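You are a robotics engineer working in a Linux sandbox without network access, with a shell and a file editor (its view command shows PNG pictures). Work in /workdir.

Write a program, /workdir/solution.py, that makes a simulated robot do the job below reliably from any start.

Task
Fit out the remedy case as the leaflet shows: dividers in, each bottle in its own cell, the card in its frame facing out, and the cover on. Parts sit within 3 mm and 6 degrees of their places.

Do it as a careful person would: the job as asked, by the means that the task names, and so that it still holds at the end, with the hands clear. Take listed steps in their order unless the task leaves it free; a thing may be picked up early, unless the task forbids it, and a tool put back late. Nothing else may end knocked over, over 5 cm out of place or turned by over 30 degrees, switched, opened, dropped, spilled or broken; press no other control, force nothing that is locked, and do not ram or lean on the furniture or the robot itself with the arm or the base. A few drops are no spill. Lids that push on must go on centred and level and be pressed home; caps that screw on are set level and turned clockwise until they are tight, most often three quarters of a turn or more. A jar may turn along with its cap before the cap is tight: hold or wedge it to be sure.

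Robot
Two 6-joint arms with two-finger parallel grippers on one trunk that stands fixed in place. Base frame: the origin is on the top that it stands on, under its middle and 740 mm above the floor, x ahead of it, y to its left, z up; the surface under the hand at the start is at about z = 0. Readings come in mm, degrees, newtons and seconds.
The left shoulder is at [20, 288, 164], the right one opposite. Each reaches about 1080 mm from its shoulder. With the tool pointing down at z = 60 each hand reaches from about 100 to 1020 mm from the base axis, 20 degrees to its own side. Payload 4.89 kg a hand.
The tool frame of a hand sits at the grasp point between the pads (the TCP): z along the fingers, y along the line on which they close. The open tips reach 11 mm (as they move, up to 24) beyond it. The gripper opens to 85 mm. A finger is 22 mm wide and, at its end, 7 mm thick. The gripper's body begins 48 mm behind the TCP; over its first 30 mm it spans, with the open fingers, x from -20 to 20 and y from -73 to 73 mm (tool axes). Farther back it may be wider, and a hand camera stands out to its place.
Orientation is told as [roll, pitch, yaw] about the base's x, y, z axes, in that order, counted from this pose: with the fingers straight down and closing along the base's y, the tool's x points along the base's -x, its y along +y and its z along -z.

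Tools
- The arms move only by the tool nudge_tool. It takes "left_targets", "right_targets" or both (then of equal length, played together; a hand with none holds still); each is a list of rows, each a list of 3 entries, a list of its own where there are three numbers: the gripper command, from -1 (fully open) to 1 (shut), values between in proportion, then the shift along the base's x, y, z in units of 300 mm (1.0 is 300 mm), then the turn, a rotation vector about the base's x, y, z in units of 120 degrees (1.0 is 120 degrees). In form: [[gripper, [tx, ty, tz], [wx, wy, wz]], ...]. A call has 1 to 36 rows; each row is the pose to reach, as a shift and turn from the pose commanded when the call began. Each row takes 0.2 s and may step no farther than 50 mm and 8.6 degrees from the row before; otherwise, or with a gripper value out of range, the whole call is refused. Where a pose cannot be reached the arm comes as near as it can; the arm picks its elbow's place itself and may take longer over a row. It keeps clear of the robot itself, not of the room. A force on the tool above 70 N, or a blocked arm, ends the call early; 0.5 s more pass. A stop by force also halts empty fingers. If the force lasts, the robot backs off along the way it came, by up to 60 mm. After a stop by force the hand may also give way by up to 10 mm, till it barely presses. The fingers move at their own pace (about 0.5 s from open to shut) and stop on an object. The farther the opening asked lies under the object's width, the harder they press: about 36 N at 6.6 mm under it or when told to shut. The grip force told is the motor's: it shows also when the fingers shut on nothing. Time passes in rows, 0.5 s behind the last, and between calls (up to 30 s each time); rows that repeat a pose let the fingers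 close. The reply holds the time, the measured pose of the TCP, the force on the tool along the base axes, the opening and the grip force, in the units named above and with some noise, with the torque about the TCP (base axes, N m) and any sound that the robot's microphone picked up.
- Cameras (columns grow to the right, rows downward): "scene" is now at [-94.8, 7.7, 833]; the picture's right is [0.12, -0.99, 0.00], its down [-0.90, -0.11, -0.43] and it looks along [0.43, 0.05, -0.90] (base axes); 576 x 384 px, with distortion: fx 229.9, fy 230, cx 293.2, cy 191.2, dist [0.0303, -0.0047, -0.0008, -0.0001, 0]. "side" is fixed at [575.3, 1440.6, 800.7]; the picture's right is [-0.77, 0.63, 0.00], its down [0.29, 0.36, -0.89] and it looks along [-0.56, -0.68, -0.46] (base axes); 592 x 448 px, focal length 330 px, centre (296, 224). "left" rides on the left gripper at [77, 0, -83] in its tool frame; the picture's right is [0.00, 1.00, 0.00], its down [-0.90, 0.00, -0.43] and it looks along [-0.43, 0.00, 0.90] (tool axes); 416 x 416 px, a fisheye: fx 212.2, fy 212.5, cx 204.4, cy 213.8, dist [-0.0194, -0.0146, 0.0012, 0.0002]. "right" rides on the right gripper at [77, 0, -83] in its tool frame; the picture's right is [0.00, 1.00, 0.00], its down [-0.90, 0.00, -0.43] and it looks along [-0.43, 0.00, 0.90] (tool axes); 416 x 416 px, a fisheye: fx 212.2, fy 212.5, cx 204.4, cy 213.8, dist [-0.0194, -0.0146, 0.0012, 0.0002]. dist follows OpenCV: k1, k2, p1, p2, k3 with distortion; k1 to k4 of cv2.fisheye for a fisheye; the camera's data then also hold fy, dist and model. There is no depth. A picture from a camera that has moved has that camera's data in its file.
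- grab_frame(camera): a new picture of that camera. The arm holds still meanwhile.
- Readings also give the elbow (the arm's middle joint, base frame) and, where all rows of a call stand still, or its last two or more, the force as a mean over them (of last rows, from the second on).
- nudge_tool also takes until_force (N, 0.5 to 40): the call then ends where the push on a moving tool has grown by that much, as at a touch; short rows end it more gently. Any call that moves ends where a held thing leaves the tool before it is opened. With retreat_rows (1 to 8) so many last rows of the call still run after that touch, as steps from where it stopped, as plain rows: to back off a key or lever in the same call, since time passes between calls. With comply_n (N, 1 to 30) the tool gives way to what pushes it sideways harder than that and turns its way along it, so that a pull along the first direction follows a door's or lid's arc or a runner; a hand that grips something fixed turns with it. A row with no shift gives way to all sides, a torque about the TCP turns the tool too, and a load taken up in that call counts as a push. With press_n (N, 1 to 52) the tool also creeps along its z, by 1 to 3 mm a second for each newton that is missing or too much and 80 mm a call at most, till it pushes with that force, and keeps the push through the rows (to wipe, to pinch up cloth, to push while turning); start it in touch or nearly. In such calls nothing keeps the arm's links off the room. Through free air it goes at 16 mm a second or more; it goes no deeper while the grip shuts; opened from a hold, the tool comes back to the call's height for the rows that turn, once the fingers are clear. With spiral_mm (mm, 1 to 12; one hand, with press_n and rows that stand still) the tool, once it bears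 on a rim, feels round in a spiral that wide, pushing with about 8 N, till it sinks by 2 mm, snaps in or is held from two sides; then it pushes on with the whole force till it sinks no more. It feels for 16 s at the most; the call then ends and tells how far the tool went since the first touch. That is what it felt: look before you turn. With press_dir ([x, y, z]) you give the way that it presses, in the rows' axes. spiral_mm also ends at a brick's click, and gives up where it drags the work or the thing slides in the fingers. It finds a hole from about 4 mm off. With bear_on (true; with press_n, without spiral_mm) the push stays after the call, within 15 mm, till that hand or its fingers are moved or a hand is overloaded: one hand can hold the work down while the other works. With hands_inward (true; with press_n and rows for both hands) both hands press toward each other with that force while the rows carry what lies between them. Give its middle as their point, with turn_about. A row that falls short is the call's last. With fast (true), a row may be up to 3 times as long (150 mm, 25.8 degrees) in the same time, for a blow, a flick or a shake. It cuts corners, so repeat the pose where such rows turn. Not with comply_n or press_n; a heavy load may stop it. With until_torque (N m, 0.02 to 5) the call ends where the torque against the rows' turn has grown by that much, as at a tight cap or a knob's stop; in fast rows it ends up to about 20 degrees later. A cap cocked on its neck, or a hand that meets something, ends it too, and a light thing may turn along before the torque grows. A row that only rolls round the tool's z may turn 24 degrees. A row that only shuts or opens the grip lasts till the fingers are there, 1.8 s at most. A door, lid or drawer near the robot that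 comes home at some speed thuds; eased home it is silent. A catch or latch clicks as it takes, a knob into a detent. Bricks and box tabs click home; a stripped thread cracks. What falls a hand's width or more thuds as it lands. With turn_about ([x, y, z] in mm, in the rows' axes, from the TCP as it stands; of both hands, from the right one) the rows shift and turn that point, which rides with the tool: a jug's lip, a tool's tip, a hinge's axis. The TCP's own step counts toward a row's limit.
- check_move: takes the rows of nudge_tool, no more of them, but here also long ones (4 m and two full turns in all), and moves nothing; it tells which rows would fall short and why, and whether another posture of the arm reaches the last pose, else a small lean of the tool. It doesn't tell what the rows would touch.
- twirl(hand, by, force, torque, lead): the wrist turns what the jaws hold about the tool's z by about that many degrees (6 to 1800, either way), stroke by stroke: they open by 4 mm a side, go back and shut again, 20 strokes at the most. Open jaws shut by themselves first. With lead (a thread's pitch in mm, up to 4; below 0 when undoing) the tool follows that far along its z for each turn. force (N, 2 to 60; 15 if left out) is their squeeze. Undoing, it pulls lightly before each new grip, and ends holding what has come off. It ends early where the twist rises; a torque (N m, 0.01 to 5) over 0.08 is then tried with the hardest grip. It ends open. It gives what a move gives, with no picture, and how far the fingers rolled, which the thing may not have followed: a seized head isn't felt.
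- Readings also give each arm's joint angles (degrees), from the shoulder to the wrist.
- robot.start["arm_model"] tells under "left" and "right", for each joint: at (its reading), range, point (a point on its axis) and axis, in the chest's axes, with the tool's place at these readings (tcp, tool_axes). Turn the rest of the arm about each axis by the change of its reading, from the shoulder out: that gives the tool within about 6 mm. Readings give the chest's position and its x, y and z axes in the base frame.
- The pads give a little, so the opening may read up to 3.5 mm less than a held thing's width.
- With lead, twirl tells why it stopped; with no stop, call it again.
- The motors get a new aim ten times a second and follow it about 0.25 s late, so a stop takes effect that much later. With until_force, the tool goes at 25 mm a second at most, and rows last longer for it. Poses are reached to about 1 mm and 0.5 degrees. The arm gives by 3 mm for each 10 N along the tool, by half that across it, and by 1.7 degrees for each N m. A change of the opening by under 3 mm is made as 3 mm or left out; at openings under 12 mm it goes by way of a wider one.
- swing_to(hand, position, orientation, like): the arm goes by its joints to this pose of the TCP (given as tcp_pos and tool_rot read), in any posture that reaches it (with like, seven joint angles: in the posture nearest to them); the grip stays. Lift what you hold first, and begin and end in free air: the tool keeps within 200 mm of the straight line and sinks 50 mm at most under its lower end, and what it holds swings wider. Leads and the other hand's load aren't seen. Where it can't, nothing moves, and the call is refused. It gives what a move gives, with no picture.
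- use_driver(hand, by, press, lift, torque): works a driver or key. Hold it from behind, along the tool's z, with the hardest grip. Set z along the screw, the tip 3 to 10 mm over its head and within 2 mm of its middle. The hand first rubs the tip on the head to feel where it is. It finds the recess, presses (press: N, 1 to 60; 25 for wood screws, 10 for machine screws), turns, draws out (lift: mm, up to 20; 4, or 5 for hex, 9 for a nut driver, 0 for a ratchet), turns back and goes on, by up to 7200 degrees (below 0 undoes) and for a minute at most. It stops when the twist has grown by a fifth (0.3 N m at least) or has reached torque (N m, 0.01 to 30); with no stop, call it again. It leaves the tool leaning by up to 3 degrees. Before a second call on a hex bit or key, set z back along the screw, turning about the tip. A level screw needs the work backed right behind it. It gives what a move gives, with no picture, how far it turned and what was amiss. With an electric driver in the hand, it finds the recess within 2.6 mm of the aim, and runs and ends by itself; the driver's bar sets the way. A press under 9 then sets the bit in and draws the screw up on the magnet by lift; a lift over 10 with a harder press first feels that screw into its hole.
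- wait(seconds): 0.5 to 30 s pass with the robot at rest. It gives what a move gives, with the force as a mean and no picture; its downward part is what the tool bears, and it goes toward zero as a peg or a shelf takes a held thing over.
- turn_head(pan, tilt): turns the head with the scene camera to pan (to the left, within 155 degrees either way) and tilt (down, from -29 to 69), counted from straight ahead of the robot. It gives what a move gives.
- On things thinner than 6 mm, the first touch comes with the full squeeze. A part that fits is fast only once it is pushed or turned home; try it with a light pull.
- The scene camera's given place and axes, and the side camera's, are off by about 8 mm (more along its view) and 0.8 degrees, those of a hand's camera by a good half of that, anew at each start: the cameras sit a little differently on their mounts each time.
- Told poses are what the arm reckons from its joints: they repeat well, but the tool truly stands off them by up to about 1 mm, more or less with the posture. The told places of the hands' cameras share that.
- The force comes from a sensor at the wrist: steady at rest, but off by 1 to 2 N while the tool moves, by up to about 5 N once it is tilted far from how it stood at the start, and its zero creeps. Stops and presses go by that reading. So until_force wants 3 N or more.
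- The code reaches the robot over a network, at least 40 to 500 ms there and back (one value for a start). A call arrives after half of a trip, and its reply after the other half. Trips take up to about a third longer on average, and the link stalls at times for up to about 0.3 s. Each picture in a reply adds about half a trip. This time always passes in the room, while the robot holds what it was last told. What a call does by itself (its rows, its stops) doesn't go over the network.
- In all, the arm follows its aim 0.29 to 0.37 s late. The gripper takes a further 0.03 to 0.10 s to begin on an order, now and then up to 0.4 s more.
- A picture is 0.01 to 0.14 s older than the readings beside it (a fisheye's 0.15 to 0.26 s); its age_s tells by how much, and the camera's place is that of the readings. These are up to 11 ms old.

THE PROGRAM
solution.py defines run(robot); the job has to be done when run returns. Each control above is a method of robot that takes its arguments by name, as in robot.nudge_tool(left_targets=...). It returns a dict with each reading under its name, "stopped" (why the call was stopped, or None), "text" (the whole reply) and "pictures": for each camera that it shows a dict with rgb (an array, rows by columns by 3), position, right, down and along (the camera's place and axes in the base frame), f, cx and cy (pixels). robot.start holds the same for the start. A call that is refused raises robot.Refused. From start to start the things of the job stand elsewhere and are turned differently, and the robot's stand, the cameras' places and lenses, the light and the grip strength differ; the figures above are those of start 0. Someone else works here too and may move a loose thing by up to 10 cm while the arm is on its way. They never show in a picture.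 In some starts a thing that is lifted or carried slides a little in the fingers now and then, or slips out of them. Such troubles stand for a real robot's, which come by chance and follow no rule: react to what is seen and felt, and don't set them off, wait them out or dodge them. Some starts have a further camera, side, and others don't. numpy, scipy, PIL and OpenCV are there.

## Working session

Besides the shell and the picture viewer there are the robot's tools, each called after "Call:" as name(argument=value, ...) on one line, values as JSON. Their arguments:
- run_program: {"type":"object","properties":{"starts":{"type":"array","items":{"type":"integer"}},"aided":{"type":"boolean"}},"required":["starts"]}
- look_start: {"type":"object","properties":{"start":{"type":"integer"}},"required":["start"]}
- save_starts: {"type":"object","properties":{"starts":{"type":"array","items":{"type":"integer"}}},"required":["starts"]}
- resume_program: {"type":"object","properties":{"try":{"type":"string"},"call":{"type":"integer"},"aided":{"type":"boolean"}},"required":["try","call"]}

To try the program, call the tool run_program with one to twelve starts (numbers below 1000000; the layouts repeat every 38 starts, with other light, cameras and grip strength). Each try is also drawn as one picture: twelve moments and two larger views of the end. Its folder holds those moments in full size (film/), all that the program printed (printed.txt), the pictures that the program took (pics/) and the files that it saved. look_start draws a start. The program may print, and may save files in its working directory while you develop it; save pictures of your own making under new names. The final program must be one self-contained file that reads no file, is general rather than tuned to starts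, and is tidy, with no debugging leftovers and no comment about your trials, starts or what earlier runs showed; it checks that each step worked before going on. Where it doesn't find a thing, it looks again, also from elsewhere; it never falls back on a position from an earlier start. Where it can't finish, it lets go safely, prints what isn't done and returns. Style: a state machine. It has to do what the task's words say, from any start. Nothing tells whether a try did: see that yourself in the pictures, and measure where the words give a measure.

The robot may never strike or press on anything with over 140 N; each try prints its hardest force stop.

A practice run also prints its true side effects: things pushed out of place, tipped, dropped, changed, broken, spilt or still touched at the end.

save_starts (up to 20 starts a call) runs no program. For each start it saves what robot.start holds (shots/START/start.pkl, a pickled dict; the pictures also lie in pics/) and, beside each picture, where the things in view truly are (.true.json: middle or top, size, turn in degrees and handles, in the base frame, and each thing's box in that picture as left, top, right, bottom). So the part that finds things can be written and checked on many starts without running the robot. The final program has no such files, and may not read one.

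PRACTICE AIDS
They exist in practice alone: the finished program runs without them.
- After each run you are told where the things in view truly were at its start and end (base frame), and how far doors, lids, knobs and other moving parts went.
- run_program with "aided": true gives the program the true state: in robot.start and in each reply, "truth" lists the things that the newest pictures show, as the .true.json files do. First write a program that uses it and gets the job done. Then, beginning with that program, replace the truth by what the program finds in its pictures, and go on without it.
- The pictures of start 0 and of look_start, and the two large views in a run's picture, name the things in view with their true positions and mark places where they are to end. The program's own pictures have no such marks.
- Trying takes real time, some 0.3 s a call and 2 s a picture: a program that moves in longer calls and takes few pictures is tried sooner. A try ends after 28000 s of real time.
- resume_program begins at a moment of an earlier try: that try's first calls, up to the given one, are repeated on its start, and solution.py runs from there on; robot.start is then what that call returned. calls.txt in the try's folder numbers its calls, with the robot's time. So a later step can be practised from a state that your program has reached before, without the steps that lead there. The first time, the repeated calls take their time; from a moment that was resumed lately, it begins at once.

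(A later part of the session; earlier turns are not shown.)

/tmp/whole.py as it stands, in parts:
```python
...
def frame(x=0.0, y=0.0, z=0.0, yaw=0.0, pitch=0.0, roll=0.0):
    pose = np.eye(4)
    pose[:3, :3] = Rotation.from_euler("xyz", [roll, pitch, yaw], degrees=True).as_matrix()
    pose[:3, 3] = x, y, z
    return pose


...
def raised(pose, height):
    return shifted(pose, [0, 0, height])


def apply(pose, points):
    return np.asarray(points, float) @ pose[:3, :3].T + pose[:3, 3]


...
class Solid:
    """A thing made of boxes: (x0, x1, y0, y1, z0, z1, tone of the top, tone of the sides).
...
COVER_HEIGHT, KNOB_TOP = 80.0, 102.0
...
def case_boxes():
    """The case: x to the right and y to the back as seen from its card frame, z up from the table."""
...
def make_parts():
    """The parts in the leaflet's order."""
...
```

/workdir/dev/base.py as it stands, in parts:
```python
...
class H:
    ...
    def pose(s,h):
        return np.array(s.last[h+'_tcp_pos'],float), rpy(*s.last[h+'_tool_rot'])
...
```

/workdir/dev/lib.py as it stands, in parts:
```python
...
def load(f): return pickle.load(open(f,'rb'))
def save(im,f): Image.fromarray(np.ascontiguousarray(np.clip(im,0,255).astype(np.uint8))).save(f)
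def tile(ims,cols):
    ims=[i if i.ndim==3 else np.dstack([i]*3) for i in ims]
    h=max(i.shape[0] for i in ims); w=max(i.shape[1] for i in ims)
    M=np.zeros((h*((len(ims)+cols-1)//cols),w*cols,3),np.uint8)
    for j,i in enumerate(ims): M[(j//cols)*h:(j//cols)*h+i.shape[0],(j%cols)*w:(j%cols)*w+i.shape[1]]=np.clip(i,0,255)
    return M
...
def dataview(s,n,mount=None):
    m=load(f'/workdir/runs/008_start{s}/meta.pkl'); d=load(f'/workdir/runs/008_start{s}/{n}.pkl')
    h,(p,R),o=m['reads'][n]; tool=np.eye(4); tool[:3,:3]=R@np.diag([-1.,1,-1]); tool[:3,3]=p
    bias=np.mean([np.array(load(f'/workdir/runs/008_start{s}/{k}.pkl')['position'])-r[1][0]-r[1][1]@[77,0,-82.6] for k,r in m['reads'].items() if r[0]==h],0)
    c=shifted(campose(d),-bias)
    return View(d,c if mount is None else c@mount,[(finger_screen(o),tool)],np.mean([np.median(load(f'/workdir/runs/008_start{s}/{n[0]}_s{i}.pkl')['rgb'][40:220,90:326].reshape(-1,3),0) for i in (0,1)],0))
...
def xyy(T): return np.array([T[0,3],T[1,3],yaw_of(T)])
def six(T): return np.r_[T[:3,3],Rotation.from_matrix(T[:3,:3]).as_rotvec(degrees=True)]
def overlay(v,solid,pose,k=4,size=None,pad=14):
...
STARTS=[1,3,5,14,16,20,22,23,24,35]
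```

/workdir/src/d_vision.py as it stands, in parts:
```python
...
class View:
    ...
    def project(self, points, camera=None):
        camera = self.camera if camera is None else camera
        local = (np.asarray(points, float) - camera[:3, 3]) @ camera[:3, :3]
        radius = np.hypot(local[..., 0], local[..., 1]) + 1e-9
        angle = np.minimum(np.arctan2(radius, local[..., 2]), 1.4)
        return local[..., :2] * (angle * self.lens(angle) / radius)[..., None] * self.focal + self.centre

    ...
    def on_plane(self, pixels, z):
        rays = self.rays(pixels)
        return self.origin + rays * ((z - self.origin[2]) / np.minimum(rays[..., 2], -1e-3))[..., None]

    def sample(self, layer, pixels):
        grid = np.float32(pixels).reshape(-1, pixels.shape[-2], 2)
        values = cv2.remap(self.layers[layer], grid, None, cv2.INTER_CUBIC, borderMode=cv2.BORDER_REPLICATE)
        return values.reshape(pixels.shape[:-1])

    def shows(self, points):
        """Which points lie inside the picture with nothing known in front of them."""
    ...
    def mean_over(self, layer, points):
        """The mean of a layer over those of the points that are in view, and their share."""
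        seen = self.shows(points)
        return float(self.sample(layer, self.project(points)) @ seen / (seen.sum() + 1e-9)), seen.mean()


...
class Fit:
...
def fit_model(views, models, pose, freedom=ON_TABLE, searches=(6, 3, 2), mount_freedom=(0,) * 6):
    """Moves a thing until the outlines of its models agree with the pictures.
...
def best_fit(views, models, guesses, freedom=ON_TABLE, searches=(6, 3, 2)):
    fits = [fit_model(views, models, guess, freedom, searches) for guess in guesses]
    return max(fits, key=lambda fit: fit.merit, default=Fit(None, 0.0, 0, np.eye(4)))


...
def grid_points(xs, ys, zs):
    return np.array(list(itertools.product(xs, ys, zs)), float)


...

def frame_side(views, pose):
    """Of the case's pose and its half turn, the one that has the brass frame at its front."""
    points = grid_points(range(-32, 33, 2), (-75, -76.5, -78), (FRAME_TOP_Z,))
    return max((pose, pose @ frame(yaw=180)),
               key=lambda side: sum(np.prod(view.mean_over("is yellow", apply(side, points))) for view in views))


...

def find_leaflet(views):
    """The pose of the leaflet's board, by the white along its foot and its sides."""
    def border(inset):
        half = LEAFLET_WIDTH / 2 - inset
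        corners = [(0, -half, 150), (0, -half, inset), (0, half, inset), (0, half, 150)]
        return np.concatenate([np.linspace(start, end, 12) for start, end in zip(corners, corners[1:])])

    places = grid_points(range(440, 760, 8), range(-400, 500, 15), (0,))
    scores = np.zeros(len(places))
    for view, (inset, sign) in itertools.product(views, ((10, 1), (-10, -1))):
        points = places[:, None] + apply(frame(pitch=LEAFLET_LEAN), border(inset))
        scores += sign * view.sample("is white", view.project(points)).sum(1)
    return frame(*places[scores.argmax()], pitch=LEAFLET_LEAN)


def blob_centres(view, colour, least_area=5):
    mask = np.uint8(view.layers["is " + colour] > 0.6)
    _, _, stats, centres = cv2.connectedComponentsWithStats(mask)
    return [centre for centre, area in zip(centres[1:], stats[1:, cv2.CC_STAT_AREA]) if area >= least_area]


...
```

```bash
cd /workdir; cat dev/lib.py; cat solution.py
```

```text
import glob,pickle,sys,time,json,os
import numpy as np
np.set_printoptions(precision=2,suppress=True,linewidth=200)
_src=''.join(open(f).read() for f in sorted(glob.glob('/workdir/src/[a-y]_*.py')))
open('/tmp/whole.py','w').write(_src); sys.path.insert(0,'/tmp')
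from whole import *
from PIL import Image
def load(f): return pickle.load(open(f,'rb'))
def save(im,f): Image.fromarray(np.ascontiguousarray(np.clip(im,0,255).astype(np.uint8))).save(f)
def tile(ims,cols):
    ims=[i if i.ndim==3 else np.dstack([i]*3) for i in ims]
    h=max(i.shape[0] for i in ims); w=max(i.shape[1] for i in ims)
    M=np.zeros((h*((len(ims)+cols-1)//cols),w*cols,3),np.uint8)
    for j,i in enumerate(ims): M[(j//cols)*h:(j//cols)*h+i.shape[0],(j%cols)*w:(j%cols)*w+i.shape[1]]=np.clip(i,0,255)
    return M
def campose(d):
    c=np.eye(4); u,_,vt=np.linalg.svd(np.array([d['right'],d['down'],d['along']],float).T); c[:3,:3]=u@vt; c[:3,3]=d['position']; return c
def dataview(s,n,mount=None):
    m=load(f'/workdir/runs/008_start{s}/meta.pkl'); d=load(f'/workdir/runs/008_start{s}/{n}.pkl')
    h,(p,R),o=m['reads'][n]; tool=np.eye(4); tool[:3,:3]=R@np.diag([-1.,1,-1]); tool[:3,3]=p
    bias=np.mean([np.array(load(f'/workdir/runs/008_start{s}/{k}.pkl')['position'])-r[1][0]-r[1][1]@[77,0,-82.6] for k,r in m['reads'].items() if r[0]==h],0)
    c=shifted(campose(d),-bias)
    return View(d,c if mount is None else c@mount,[(finger_screen(o),tool)],np.mean([np.median(load(f'/workdir/runs/008_start{s}/{n[0]}_s{i}.pkl')['rgb'][40:220,90:326].reshape(-1,3),0) for i in (0,1)],0))
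def truth(s): return load(f'/workdir/runs/008_start{s}/meta.pkl')['truth']
def truecase(s):
    t=truth(s)[0]; return frame(*t['centre'][:2],0,t['yaw'])@frame(0,4)
def xyy(T): return np.array([T[0,3],T[1,3],yaw_of(T)])
def six(T): return np.r_[T[:3,3],Rotation.from_matrix(T[:3,:3]).as_rotvec(degrees=True)]
def overlay(v,solid,pose,k=4,size=None,pad=14):
    pts,found,n,st=match_edges(v,solid,pose,2)
    im=cv2.resize(v.rgb,None,fx=k,fy=k,interpolation=cv2.INTER_CUBIC); im=np.clip(im*(200/np.percentile(im,99)),0,255).astype(np.uint8)
    px=v.project(apply(pose,pts))
    for p,q,s in zip(px,found,st):
        ok=s>0.03 and norm(p-q)<1
        cv2.circle(im,tuple(np.round((p+0.5)*k-0.5).astype(int)),1,(0,255,255) if ok else (255,0,255),-1)
    c=v.project(pose[None,:3,3]) if not len(px) else px
    a=np.maximum((c.min(0)-pad)*k,0).astype(int); b=((c.max(0)+pad)*k).astype(int)
    return np.rot90(im[a[1]:b[1],a[0]:b[0]],2)
STARTS=[1,3,5,14,16,20,22,23,24,35]
import numpy as np, cv2, pickle, time
from scipy.spatial.transform import Rotation as Rot
R0=np.diag([-1.,1,-1])
def rpy(r,p,y): return Rot.from_euler('xyz',[r,p,y],degrees=True).as_matrix()@R0
class H:
    def __init__(s,robot):
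        s.r=robot; s.last=robot.start; s.cmd={}; s.g={'left':-1.,'right':-1.}; s.n=0; s.verb=True
        for h in ('left','right'): s.cmd[h]=s.pose(h)
    def pose(s,h):
        return np.array(s.last[h+'_tcp_pos'],float), rpy(*s.last[h+'_tool_rot'])
    def move(s,h,p=None,R=None,g=None,step=40,hold=0,**kw):
        p0,Rc=s.cmd[h]
        p=p0 if p is None else np.array(p,float); R=Rc if R is None else R
        if g is not None: s.g[h]=g
        w=Rot.from_matrix(R@Rc.T).as_rotvec(degrees=True)
        n=int(max(1,np.ceil(np.linalg.norm(p-p0)/step),np.ceil(np.linalg.norm(w)/8)))
        rows=[[s.g[h],list((p-p0)*(i+1)/n/300),list(w*(i+1)/n/120)] for i in range(n)]
        rows+= [rows[-1]]*hold
        s.last=s.r.nudge_tool(**{h+'_targets':rows},**kw)
        s.cmd[h]=(p,R)
        if s.last['stopped']:
            print('STOP',s.last['stopped']); s.cmd[h]=s.pose(h)
        if s.verb: print(h[0],np.round(p,1),'e',np.round(s.pose(h)[0]-p,1),np.round(Rot.from_matrix(s.pose(h)[1]@R.T).as_rotvec(degrees=True),2))
        return s.last
    def snap(s,h,name):
        r=s.r.grab_frame(camera=h)
        d=dict(r['pictures'][h]); d['reply']={k:v for k,v in r.items() if k not in('pictures',)}
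        pickle.dump(d,open(f'{name}.pkl','wb'))
        return d
CAM=np.array([77.,0,-83])
def campose(c,R): return np.array(c)-R@CAM
def go(s,h,p,R,**kw):
    r=s.move(h,p,R,hold=1,**kw)
    if np.linalg.norm(s.pose(h)[0]-p)>3:
        s.cmd[h]=s.pose(h); s.log.append(('short',h,list(np.round(p)),r[h+'_tcp_pos']))
def shot(s,h,p,R,name,**kw):
    go(s,h,np.array(p,float),R,**kw); d=s.snap(h,name); s.reads[name]=(h,s.pose(h),s.last[h+'_grip_width'])
def run(robot):
    s=H(robot); s.verb=False; s.log=[]; s.reads={}
    T=robot.start['truth']; T=T['things'] if isinstance(T,dict) else T
    case=[t for t in T if 'case' in t['name']][0]; c=np.array(case['centre'][:2]+[0])
    div=[t for t in T if 'divider' in t['name']]
    bots=[t for t in T if 'bottle' in t['name']]
    D=rpy(0,0,0)
    go(s,'right',np.array([400,-350,380.]),D); go(s,'right',np.array([330,-500,380.]),D)
    shot(s,'left',[480,c[1]+30,340],rpy(0,-10,0),'L_leaf')
    shot(s,'left',[330,340,330],rpy(0,10,0),'L_s0')
    shot(s,'left',[330,90,330],rpy(0,10,0),'L_s1')
    shot(s,'left',[460,90,280],rpy(0,0,0),'L_s2')
    for i,(a,z) in enumerate([(-90,150),(0,230),(90,150)]):
        R=rpy(0,0,a); shot(s,'left',c+[0,0,z]-R@[60,0,0],R,f'L_c{i}')
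    t=div[0]; a=(t['yaw']+180)
    shot(s,'left',t['centre'][:2]+[130],rpy(0,0,a),'L_r0',g=0.5)
    t=div[4]
    shot(s,'left',t['centre'][:2]+[130],rpy(0,0,a),'L_r1')
    go(s,'left',np.array([380,420,330.]),D,g=-1); go(s,'left',np.array([330,560,380.]),D)
    shot(s,'right',[330,-280,330],rpy(0,10,0),'R_s0')
    shot(s,'right',[330,-30,330],rpy(0,10,0),'R_s1')
    for i,(a,z) in enumerate([(-90,150),(0,230),(90,150)]):
        R=rpy(0,0,a); shot(s,'right',c+[0,0,z]-R@[60,0,0],R,f'R_c{i}')
    for i,k in enumerate((1,5,8)):
        b=bots[k]
        shot(s,'right',b['centre'][:2]+[165],rpy(0,0,90),f'R_b{i}',g=0)
    pickle.dump(dict(reads=s.reads,truth=T,log=s.log,end=s.last.get('truth')),open('meta.pkl','wb'))
```

View /workdir/start0/pics/000_side.png

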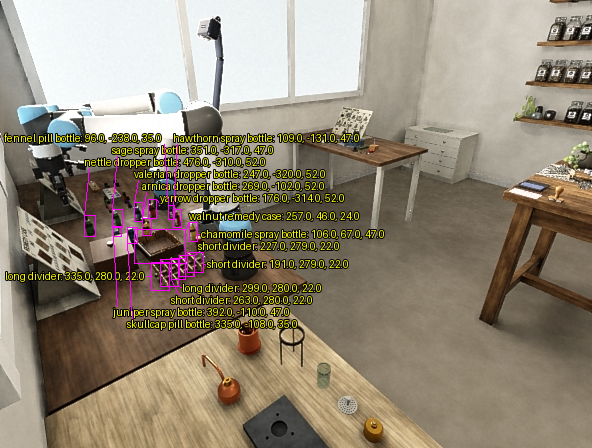

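```bash
cd /workdir; cat dev/t19.py; cat dev/t20.py; python3 -c "
import pickle
d=pickle.load(open('shots/0/start.pkl','rb'))
for k,v in d.items():
    if k not in ('pictures','text'): print(k,v)
print(d['pictures']['left'].keys())
"; cat shots/0/*scene*.true.json shots/0/pics/*scene*.true.json 2>/dev/null | head -c 3000
```

```text
from lib import *
M=load('mounts.pkl'); ims=[]; parts=make_parts(); cover=parts[-1]; case=Solid(case_boxes())
for s in STARTS:
    vs=[dataview(s,n,M[s,n[0]]) for n in ('L_s0','L_s1','L_s2','R_s0','R_s1')]
    t=time.time(); f=find_cover(vs,cover); print(s,xyy(f.pose),'%.2f %.1fs'%(f.quality,time.time()-t),end=' ')
    for v in (vs[1],vs[2],vs[4],dataview(s,'L_leaf',M[s,'L'])):
        g=fit_model([v],cover.looks,f.pose,searches=(3,2)); print(six(inv(f.pose)@g.pose)[[0,1,5]],'%.2f'%g.quality,end=' ')
    t=time.time(); print('leaf',find_leaflet(vs)[:2,3],'%.1fs'%(time.time()-t),end=' ')
    cv=[dataview(s,f'L_c{i}',M[s,'L']) for i in range(3)]; P=fit_model(cv,[case],truecase(s)).pose
    points = grid_points(range(-32, 33, 2), (-75, -76.5, -78), (FRAME_TOP_Z,))
    print([round(sum(np.prod(view.mean_over("is yellow", apply(side, points))) for view in cv),2) for side in (P,P@frame(yaw=180))])
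from lib import *
M=load('mounts.pkl'); ims=[]; case=Solid(case_boxes())
for s in STARTS:
    cv=[dataview(s,f'L_c{i}',M[s,'L']) for i in range(3)]; P=fit_model(cv,[case],truecase(s)).pose
    print(s,[round(fit_model(cv,[case],side,searches=(2,)).quality,3) for side in (P,P@frame(yaw=180))])
for s in (3,14,16,20,24):
    vs=[dataview(s,n,M[s,n[0]]) for n in ('L_s0','L_s1','L_s2','R_s0','R_s1')]
    xs,ys=np.arange(300,650,1.5),np.arange(-220,300,1.5)
    row=[]
    for lay,z,k in (('walnut',80,330),('is yellow',100,255),('pale',80,170)):
        A=[v.from_above(lay,z,xs,ys) for v in vs]
        row.append((sum(a*b for a,b in A)/(sum(b*1. for a,b in A)+1e-3)*k).T[::-1,::-1])
    row.append((vs[2].from_above('is yellow',100,xs,ys)[0]*255).T[::-1,::-1])
    ims+=row
save(tile(ims,4),'../v/a.png')
stopped None
time_s 0.0
left_tcp_pos [545.2, 131.6, 356.2]
left_tool_rot [-0.1, 0.0, 0.1]
left_contact_force [0.0, 0.0, 0.0]
left_wrist_torque [0.0, 0.0, 0.0]
left_grip_width 85.1
left_grip_force 0.2
left_joint angles [17.0, 7.7, 0.0, 80.4, 88.1, 90.0, 17.0]
left_elbow [112.1, 397.1, 585.0]
right_tcp_pos [477.8, -380.2, 301.3]
right_tool_rot [-0.1, -0.2, 0.1]
right_contact_force [0.0, 0.0, 0.0]
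right_wrist_torque [0.0, 0.0, 0.0]
right_grip_width 85.1
right_grip_force 0.0
right_joint angles [-13.1, -12.7, 0.0, 107.9, 95.4, 90.1, -13.2]
right_elbow [-29.1, -392.2, 578.9]
chest position [0.0, 0.1, 164.0]
chest axes [[1.0, 0.0004, 0.0], [-0.0004, 1.0, 0.0], [0.0, 0.0, 1.0]]
head pan, tilt [6.8, 64.6]
arm_model {'left': {'at': [16.99, 7.66, 0.0, 80.43, 88.11, 89.95, 17.04], 'range': [[-170.0, 170.0], [-95.0, 112.0], [0.0, 0.0], [2.0, 164.0], [-66.0, 273.0], [-170.0, 170.0], [-175.0, 175.0]], 'point': [[60.0, 420.0, 0.0], [19.7, 288.0, 0.0], [19.7, 288.0, 0.0], [112.1, 396.8, 421.2], [486.8, 282.3, 434.3], [449.7, 160.8, 434.3], [545.4, 131.5, 334.4]], 'axis': [[0.0, 0.0, -1.0], [0.2922, 0.9564, 0.0], [0.0, 0.0, 0.0], [0.2922, 0.9564, 0.0], [-0.2922, -0.9564, 0.0], [0.9564, -0.2922, 0.0004], [-0.0001, 0.0009, 1.0]], 'slides': [False, False, False, False, False, False, False], 'tcp': [545.4, 131.4, 192.3], 'tool_axes': [[-1.0, -0.0009, -0.0001], [-0.0009, 1.0, -0.0009], [0.0001, -0.0009, -1.0]]}, 'right': {'at': [-13.15, -12.72, 0.0, 107.94, 95.43, 90.1, -13.23], 'range': [[-170.0, 170.0], [-95.0, 112.0], [0.0, 0.0], [2.0, 164.0], [-66.0, 273.0], [-170.0, 170.0], [-175.0, 175.0]], 'point': [[60.0, -420.0, 0.0], [91.4, -285.6, 0.0], [91.4, -285.6, 0.0], [-29.6, -391.9, 414.6], [350.6, -480.7, 379.0], [379.5, -357.0, 379.0], [477.2, -380.0, 279.3]], 'axis': [[0.0, 0.0, 1.0], [0.2275, 0.9738, 0.0], [0.0, 0.0, 0.0], [0.2275, 0.9738, 0.0], [-0.2275, -0.9738, 0.0], [-0.9738, 0.2275, -0.0037], [0.0032, -0.0026, -1.0]], 'slides': [False, False, False, False, False, False, False], 'tcp': [477.6, -380.4, 137.3], 'tool_axes': [[-1.0, -0.0013, -0.0032], [-0.0013, 1.0, -0.0026], [0.0032, -0.0026, -1.0]]}}
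dict_keys(['position', 'right', 'down', 'along', 'f', 'cx', 'cy', 'fy', 'dist', 'model', 'age_s', 'rgb'])
{"time_s": 0.0, "things": [{"name": "walnut remedy case", "centre": [257.0, 46.0, 24.0], "size": [192.0, 156.0, 48.0], "yaw": -86.0, "tilt": 0, "foot_top_z": [0.0, 48.0], "box": [273, 178, 327, 219]}, {"name": "long divider", "centre": [299.0, 280.0, 22.0], "size": [179.0, 4.0, 32.0], "yaw": -90.0, "tilt": 0, "foot_top_z": [6.0, 38.0], "box": [219, 179, 265, 187]}, {"name": "long divider", "centre": [335.0, 280.0, 22.0], "size": [179.0, 4.0, 32.0], "yaw": -90.0, "tilt": 0, "foot_top_z": [6.0, 38.0], "box": [222, 171, 266, 179]}, {"name": "short divider", "centre": [191.0, 279.0, 22.0], "size": [135.0, 4.0, 32.0], "yaw": -90.0, "tilt": 0, "foot_top_z": [6.0, 38.0], "box": [218, 205, 255, 212]}, {"name": "short divider", "centre": [227.0, 279.0, 22.0], "size": [135.0, 4.0, 32.0], "yaw": -90.0, "tilt": 0, "foot_top_z": [6.0, 38.0], "box": [220, 196, 257, 203]}, {"name": "short divider", "centre": [263.0, 280.0, 22.0], "size": [135.0, 4.0, 32.0], "yaw": -90.0, "tilt": 0, "foot_top_z": [6.0, 38.0], "box": [222, 187, 258, 195]}, {"name": "yarrow dropper bottle", "centre": [176.0, -314.0, 52.0], "size": [34.0, 34.0, 103.0], "yaw": 82.0, "tilt": 0, "foot_top_z": [0.0, 103.0]}, {"name": "arnica dropper bottle", "centre": [269.0, -102.0, 52.0], "size": [34.0, 34.0, 103.0], "yaw": -89.0, "tilt": 0, "foot_top_z": [0.0, 103.0], "box": [334, 189, 345, 205]}, {"name": "valerian dropper bottle", "centre": [247.0, -320.0, 52.0], "size": [34.0, 34.0, 103.0], "yaw": 103.0, "tilt": 0, "foot_top_z": [0.0, 103.0], "box": [392, 201, 410, 217]}, {"name": "nettle dropper bottle", "centre": [476.0, -310.0, 52.0], "size": [34.0, 34.0, 103.0], "yaw": 32.0, "tilt": 0, "foot_top_z": [0.0, 103.0],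 "box": [386, 146, 400, 164]}, {"name": "sage spray bottle", "centre": [351.0, -317.0, 47.0], "size": [32.0, 32.0, 93.0], "yaw": 90.0, "tilt": 0, "foot_top_z": [0.0, 93.0], "box": [390, 174, 406, 191]}, {"name": "chamomile spray bottle", "centre": [106.0, 67.0, 47.0], "size": [32.0, 32.0, 93.0], "yaw": 80.0, "tilt": 0, "foot_top_z": [0.0, 93.0], "box": [285, 229, 295, 243]}, {"name": "hawthorn spray bottle", "centre": [109.0, -131.0, 47.0], "size": [32.0, 32.0, 93.0], "yaw": 107.0, "tilt": 0, "foot_top_z": [0.0, 93.0], "box": [341, 235, 353, 248]}, {"name": "juniper spray bottle", "centre": [392.0, -110.0, 47.0], "size": [32.0, 32.0, 93.0], "yaw": -91.0, "tilt": 0, "foot_top_z": [0.0, 93.0], "box": [338, 160, 347, 177]}, {"name": "skullcap pill bottle", "centre": [335.0, -108.0, 35.0], "size": [35.0, 35.0, 70.0], "yaw": 81.0, "tilt": 0, "foot_top_z": [0.0, 70.0], "box": [336, 175, 346, 190]}, {"name": "fennel pill bottle", "centre": [96.0, -238.0, 35.0], "size": [35.0, 35.0, 70.0], "yaw": -179.0, "tilt": 0, "foot_top_z": [0.0, 70.0], "box": [370, 242, 384, 255]}]}
```

```bash
cd /workdir/dev; cat > t21.py <<'EOF'
from lib import *
ims=[]
for s,n in ((3,'L_leaf'),(3,'L_c1'),(3,'L_r1'),(3,'L_s2')):
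    d=load(f'/workdir/runs/008_start{s}/{n}.pkl'); im=cv2.resize(d['rgb'],None,fx=2,fy=2,interpolation=cv2.INTER_CUBIC)
    ims.append(np.rot90(im,2))
save(tile(ims,2),'../v/a.png')
EOF
python3 t21.py
```

```text
(no output)
```

View /workdir/v/a.png

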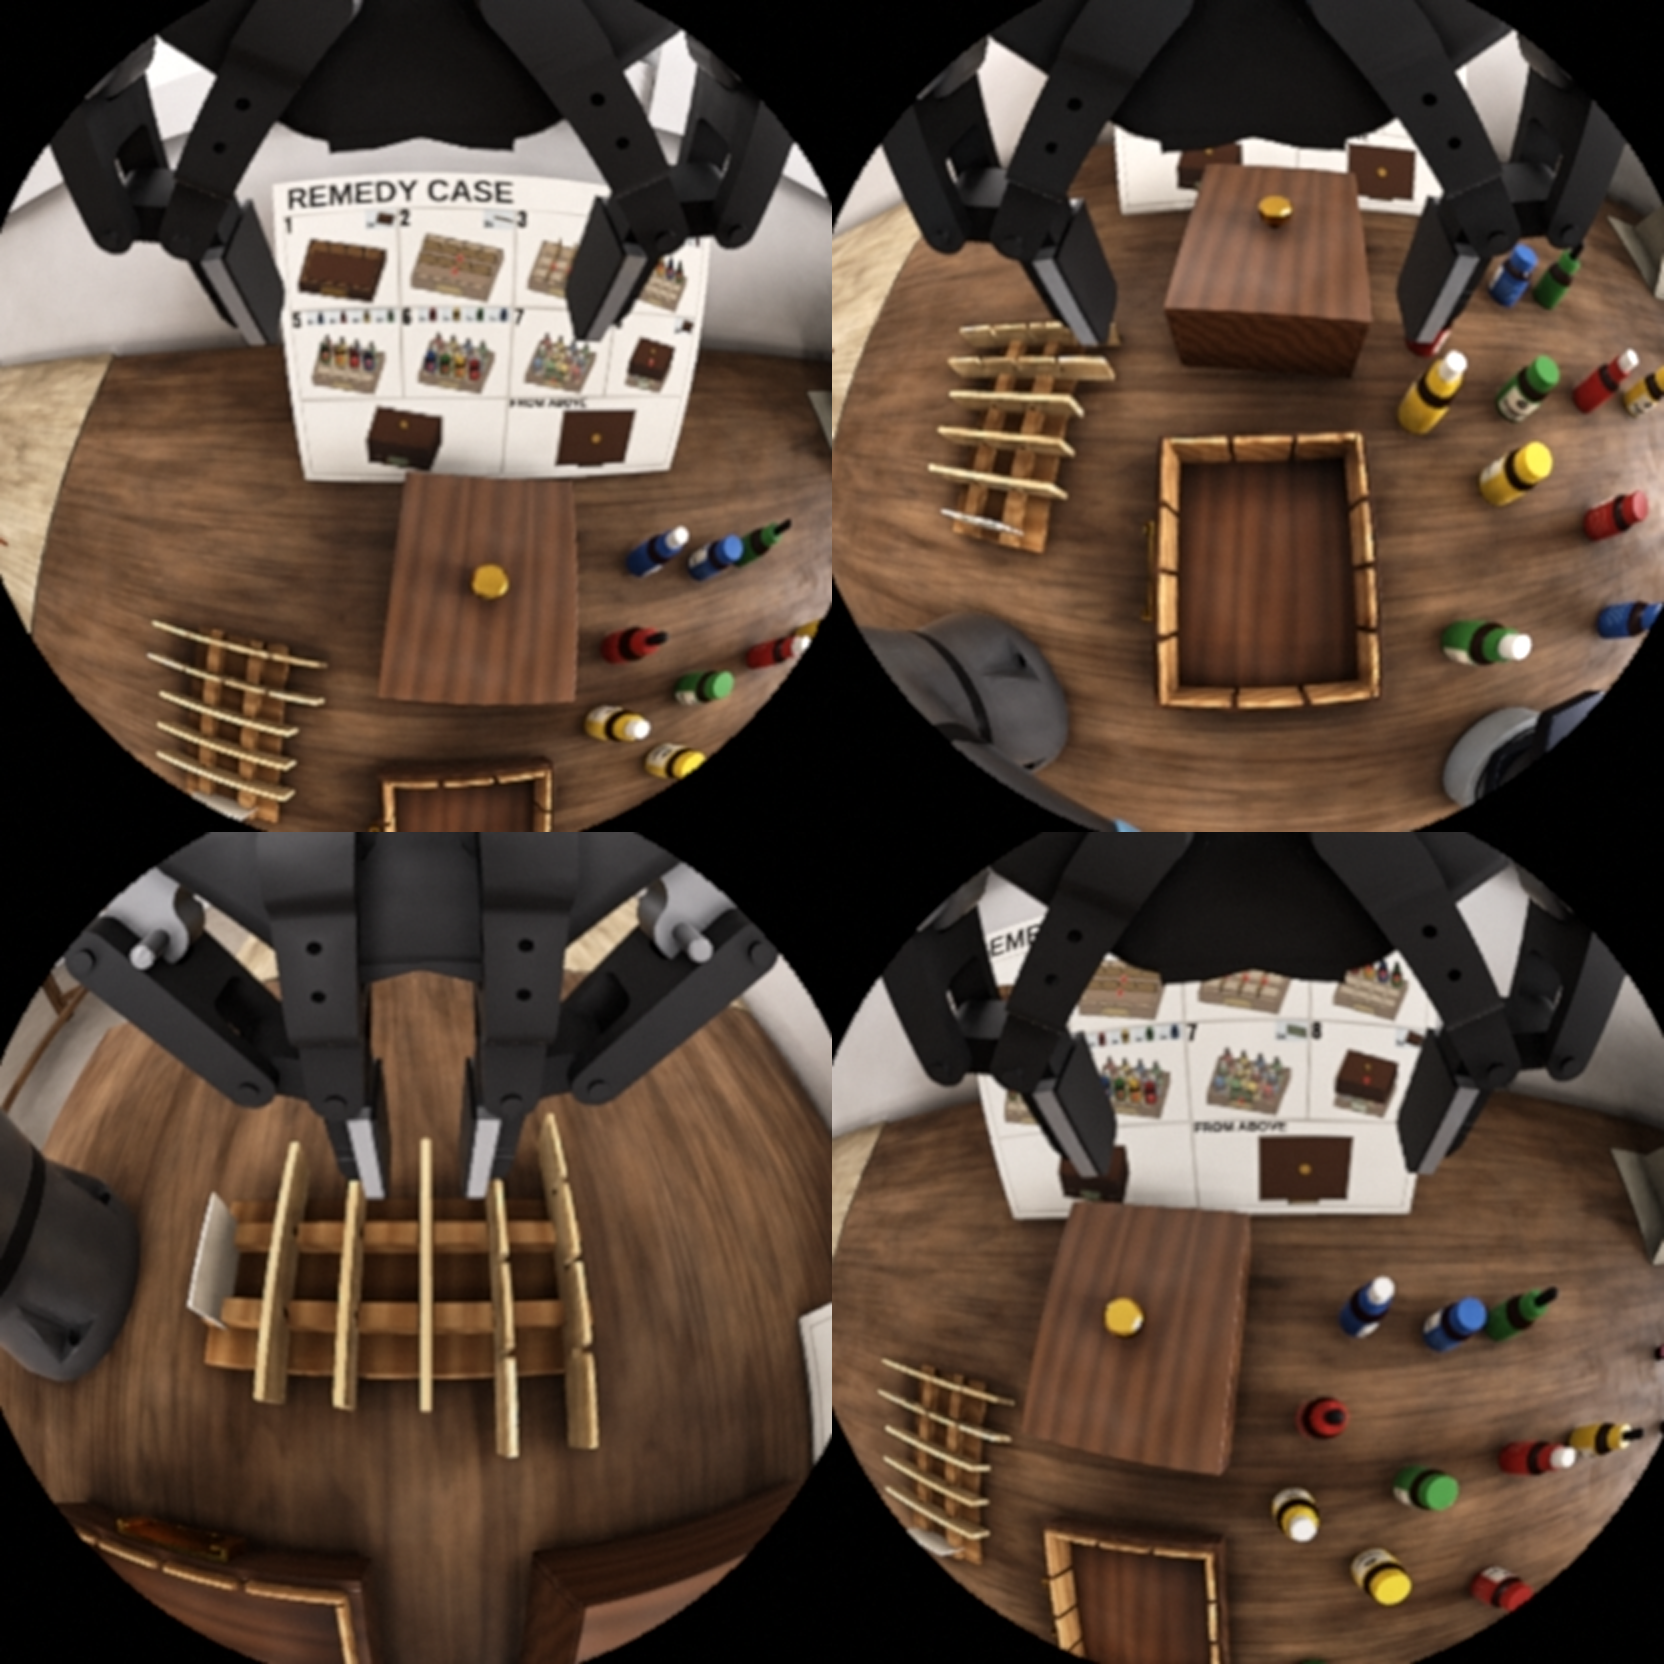

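```bash
cd /workdir; python3 - <<'EOF'
import re
s=open('src/d_vision.py').read()
a=s.index('def frame_side('); b=s.index('def find_leaflet(')
new='''def frame_side(views, model, pose):
    """Of the case's pose and its half turn, the one that has the card frame where it is seen."""
    return best_fit(views, [model], (pose, pose @ frame(yaw=180)), searches=(2,)).pose


def find_cover(views, cover, allowed):
    """Finds the cover by its knob, the one yellow disc that all views show at that height."""
    disc = grid_points((-7, 0, 7), (-7, 0, 7), (0,))

    def yellowness(place):
        means, shares = np.array([view.mean_over("is yellow", place + disc) for view in views]).T
        return means @ shares / (shares.sum() + 1)

    spots = [view.on_plane(centre, KNOB_TOP) for view in views for centre in blob_centres(view, "yellow", 25)]
    knob = max(filter(allowed, spots), key=yellowness, default=None)
    if knob is None:
        return Fit(None, 0.0, 0, np.eye(4))
    corners = np.array([(96, 74, 0), (-96, 74, 0), (-96, -74, 0), (96, -74, 0)])
    sides = np.linspace(corners, np.roll(corners, 1, 0), 24, axis=1)[:, 2:-2]

    def contrast(pose):
        within, beyond = (apply(raised(pose, COVER_HEIGHT), sides * scale) for scale in (0.95, 1.05))
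        total = 0.0
        for view, layer in itertools.product(views, ("pale", "walnut")):
            steps = view.sample(layer, view.project(within)) - view.sample(layer, view.project(beyond))
            total += abs((np.tanh(steps / 0.15) * view.shows(beyond.reshape(-1, 3)).reshape(4, -1)).sum(1)).sum()
        return total

    guesses = sorted((frame(*knob[:2], 0, yaw) for yaw in range(0, 180, 3)), key=contrast)
    return best_fit(views, cover.looks, guesses[-3:])


'''
open('src/d_vision.py','w').write(s[:a]+new+s[b:])
EOF
cd dev; cat > t19.py <<'EOF'
from lib import *
M=load('mounts.pkl'); ims=[]; parts=make_parts(); cover=parts[-1]; case=Solid(case_boxes())
for s in STARTS:
    vs=[dataview(s,n,M[s,n[0]]) for n in ('L_s0','L_s1','L_s2','R_s0','R_s1')]
    t=time.time(); f=find_cover(vs,cover,on_work_area); print(s,xyy(f.pose),'%.2f %.1fs'%(f.quality,time.time()-t),end=' ')
    for v in (vs[1],vs[2],vs[4],dataview(s,'L_leaf',M[s,'L'])):
        g=fit_model([v],cover.looks,f.pose,searches=(3,2)); print(six(inv(f.pose)@g.pose)[[0,1,5]],'%.2f'%g.quality,end=' ')
    g=find_cover([vs[2]],cover,lambda p: norm(p[:2]-f.pose[:2,3])<130); print('single',xyy(g.pose)-xyy(f.pose))
    ims.append(overlay(vs[2],cover.looks[0],f.pose,k=2))
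save(tile(ims,5),'../v/a.png')
EOF
python3 t19.py
```

```text
1 [439.59 176.73  92.05] 0.47 1.2s [-2.15 -1.51 -0.31] 0.53 [ 0.4  -0.32 -0.09] 0.64 [0.84 0.22 0.6 ] 0.60 [ 1.2   1.98 -0.6 ] 0.68 single [ 0.31  0.45 -0.09]
3 [453.49 180.15 174.53] 0.50 1.2s [ 0.42  1.29 -0.44] 0.52 [ 1.07  0.36 -0.35] 0.43 [-0.23 -0.14  0.47] 0.59 [ 0.16 -0.34  0.49] 0.42 single [-1.24 -0.31 -0.44]
5 [498.67  51.48  90.18] 0.67 1.0s [-0.79  0.25  0.1 ] 0.78 [-0.27  0.13  0.2 ] 0.56 [-0.25 -0.44 -0.38] 0.72 [-0.78 -0.08  0.36] 0.54 single [-0.13 -0.27  0.2 ]
14 [469.97 143.55 101.71] 0.60 1.2s [0.48 0.68 0.18] 0.80 [ 1.68  0.02 -0.09] 0.40 [-3.19 -0.51 -0.52] 0.65 [-0.72  0.9   0.4 ] 0.49 single [-0.45  2.14 -0.12]
16 [495.51  41.54  90.25] 0.75 1.1s [-1.34 -0.25  0.26] 0.76 [-0.79  0.08  0.03] 0.61 [ 0.4   0.05 -0.23] 0.79 [-0.98  0.07 -0.48] 0.56 single [-0.06 -1.22  0.07]
20 [495.05 138.19  90.04] 0.65 1.0s [0.95 0.08 0.03] 0.74 [ 1.08  0.26 -0.05] 0.51 [-0.39 -1.17 -0.21] 0.69 [ 0.5   0.12 -0.01] 0.47 single [-0.26  1.06 -0.05]
22 [475.84  82.53  90.07] 0.67 1.2s [-0.53  0.2   0.18] 0.77 [ 0.72 -0.08 -0.3 ] 0.56 [-0.17 -0.66  0.08] 0.67 [ 1.34  0.44 -0.2 ] 0.59 single [ 0.08  0.73 -0.31]
23 [497.67 151.25  87.26] 0.69 1.2s [ 0.1  -0.37 -0.06] 0.72 [-0.02  0.55  0.08] 0.52 [-0.65  0.34 -0.26] 0.77 [-0.65  0.2   0.3 ] 0.48 single [-0.55 -0.19  0.09]
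24 [493.28 -66.3   84.8 ] 0.70 1.2s [ 1.1  -0.6   0.24] 0.72 [-0.08 -0.4   0.14] 0.65 [-0.44  0.79 -0.15] 0.78 [-0.85  0.46 -0.12] 0.57 single [ 0.39 -0.11  0.14]
35 [480.23  39.37 101.61] 0.63 1.2s [1.97 0.78 0.44] 0.72 [0.93 1.78 1.23] 0.46 [-0.13 -0.14 -0.05] 0.81 [-0.36  1.98 -0.53] 0.41 single [-1.98  0.67  1.25]
```

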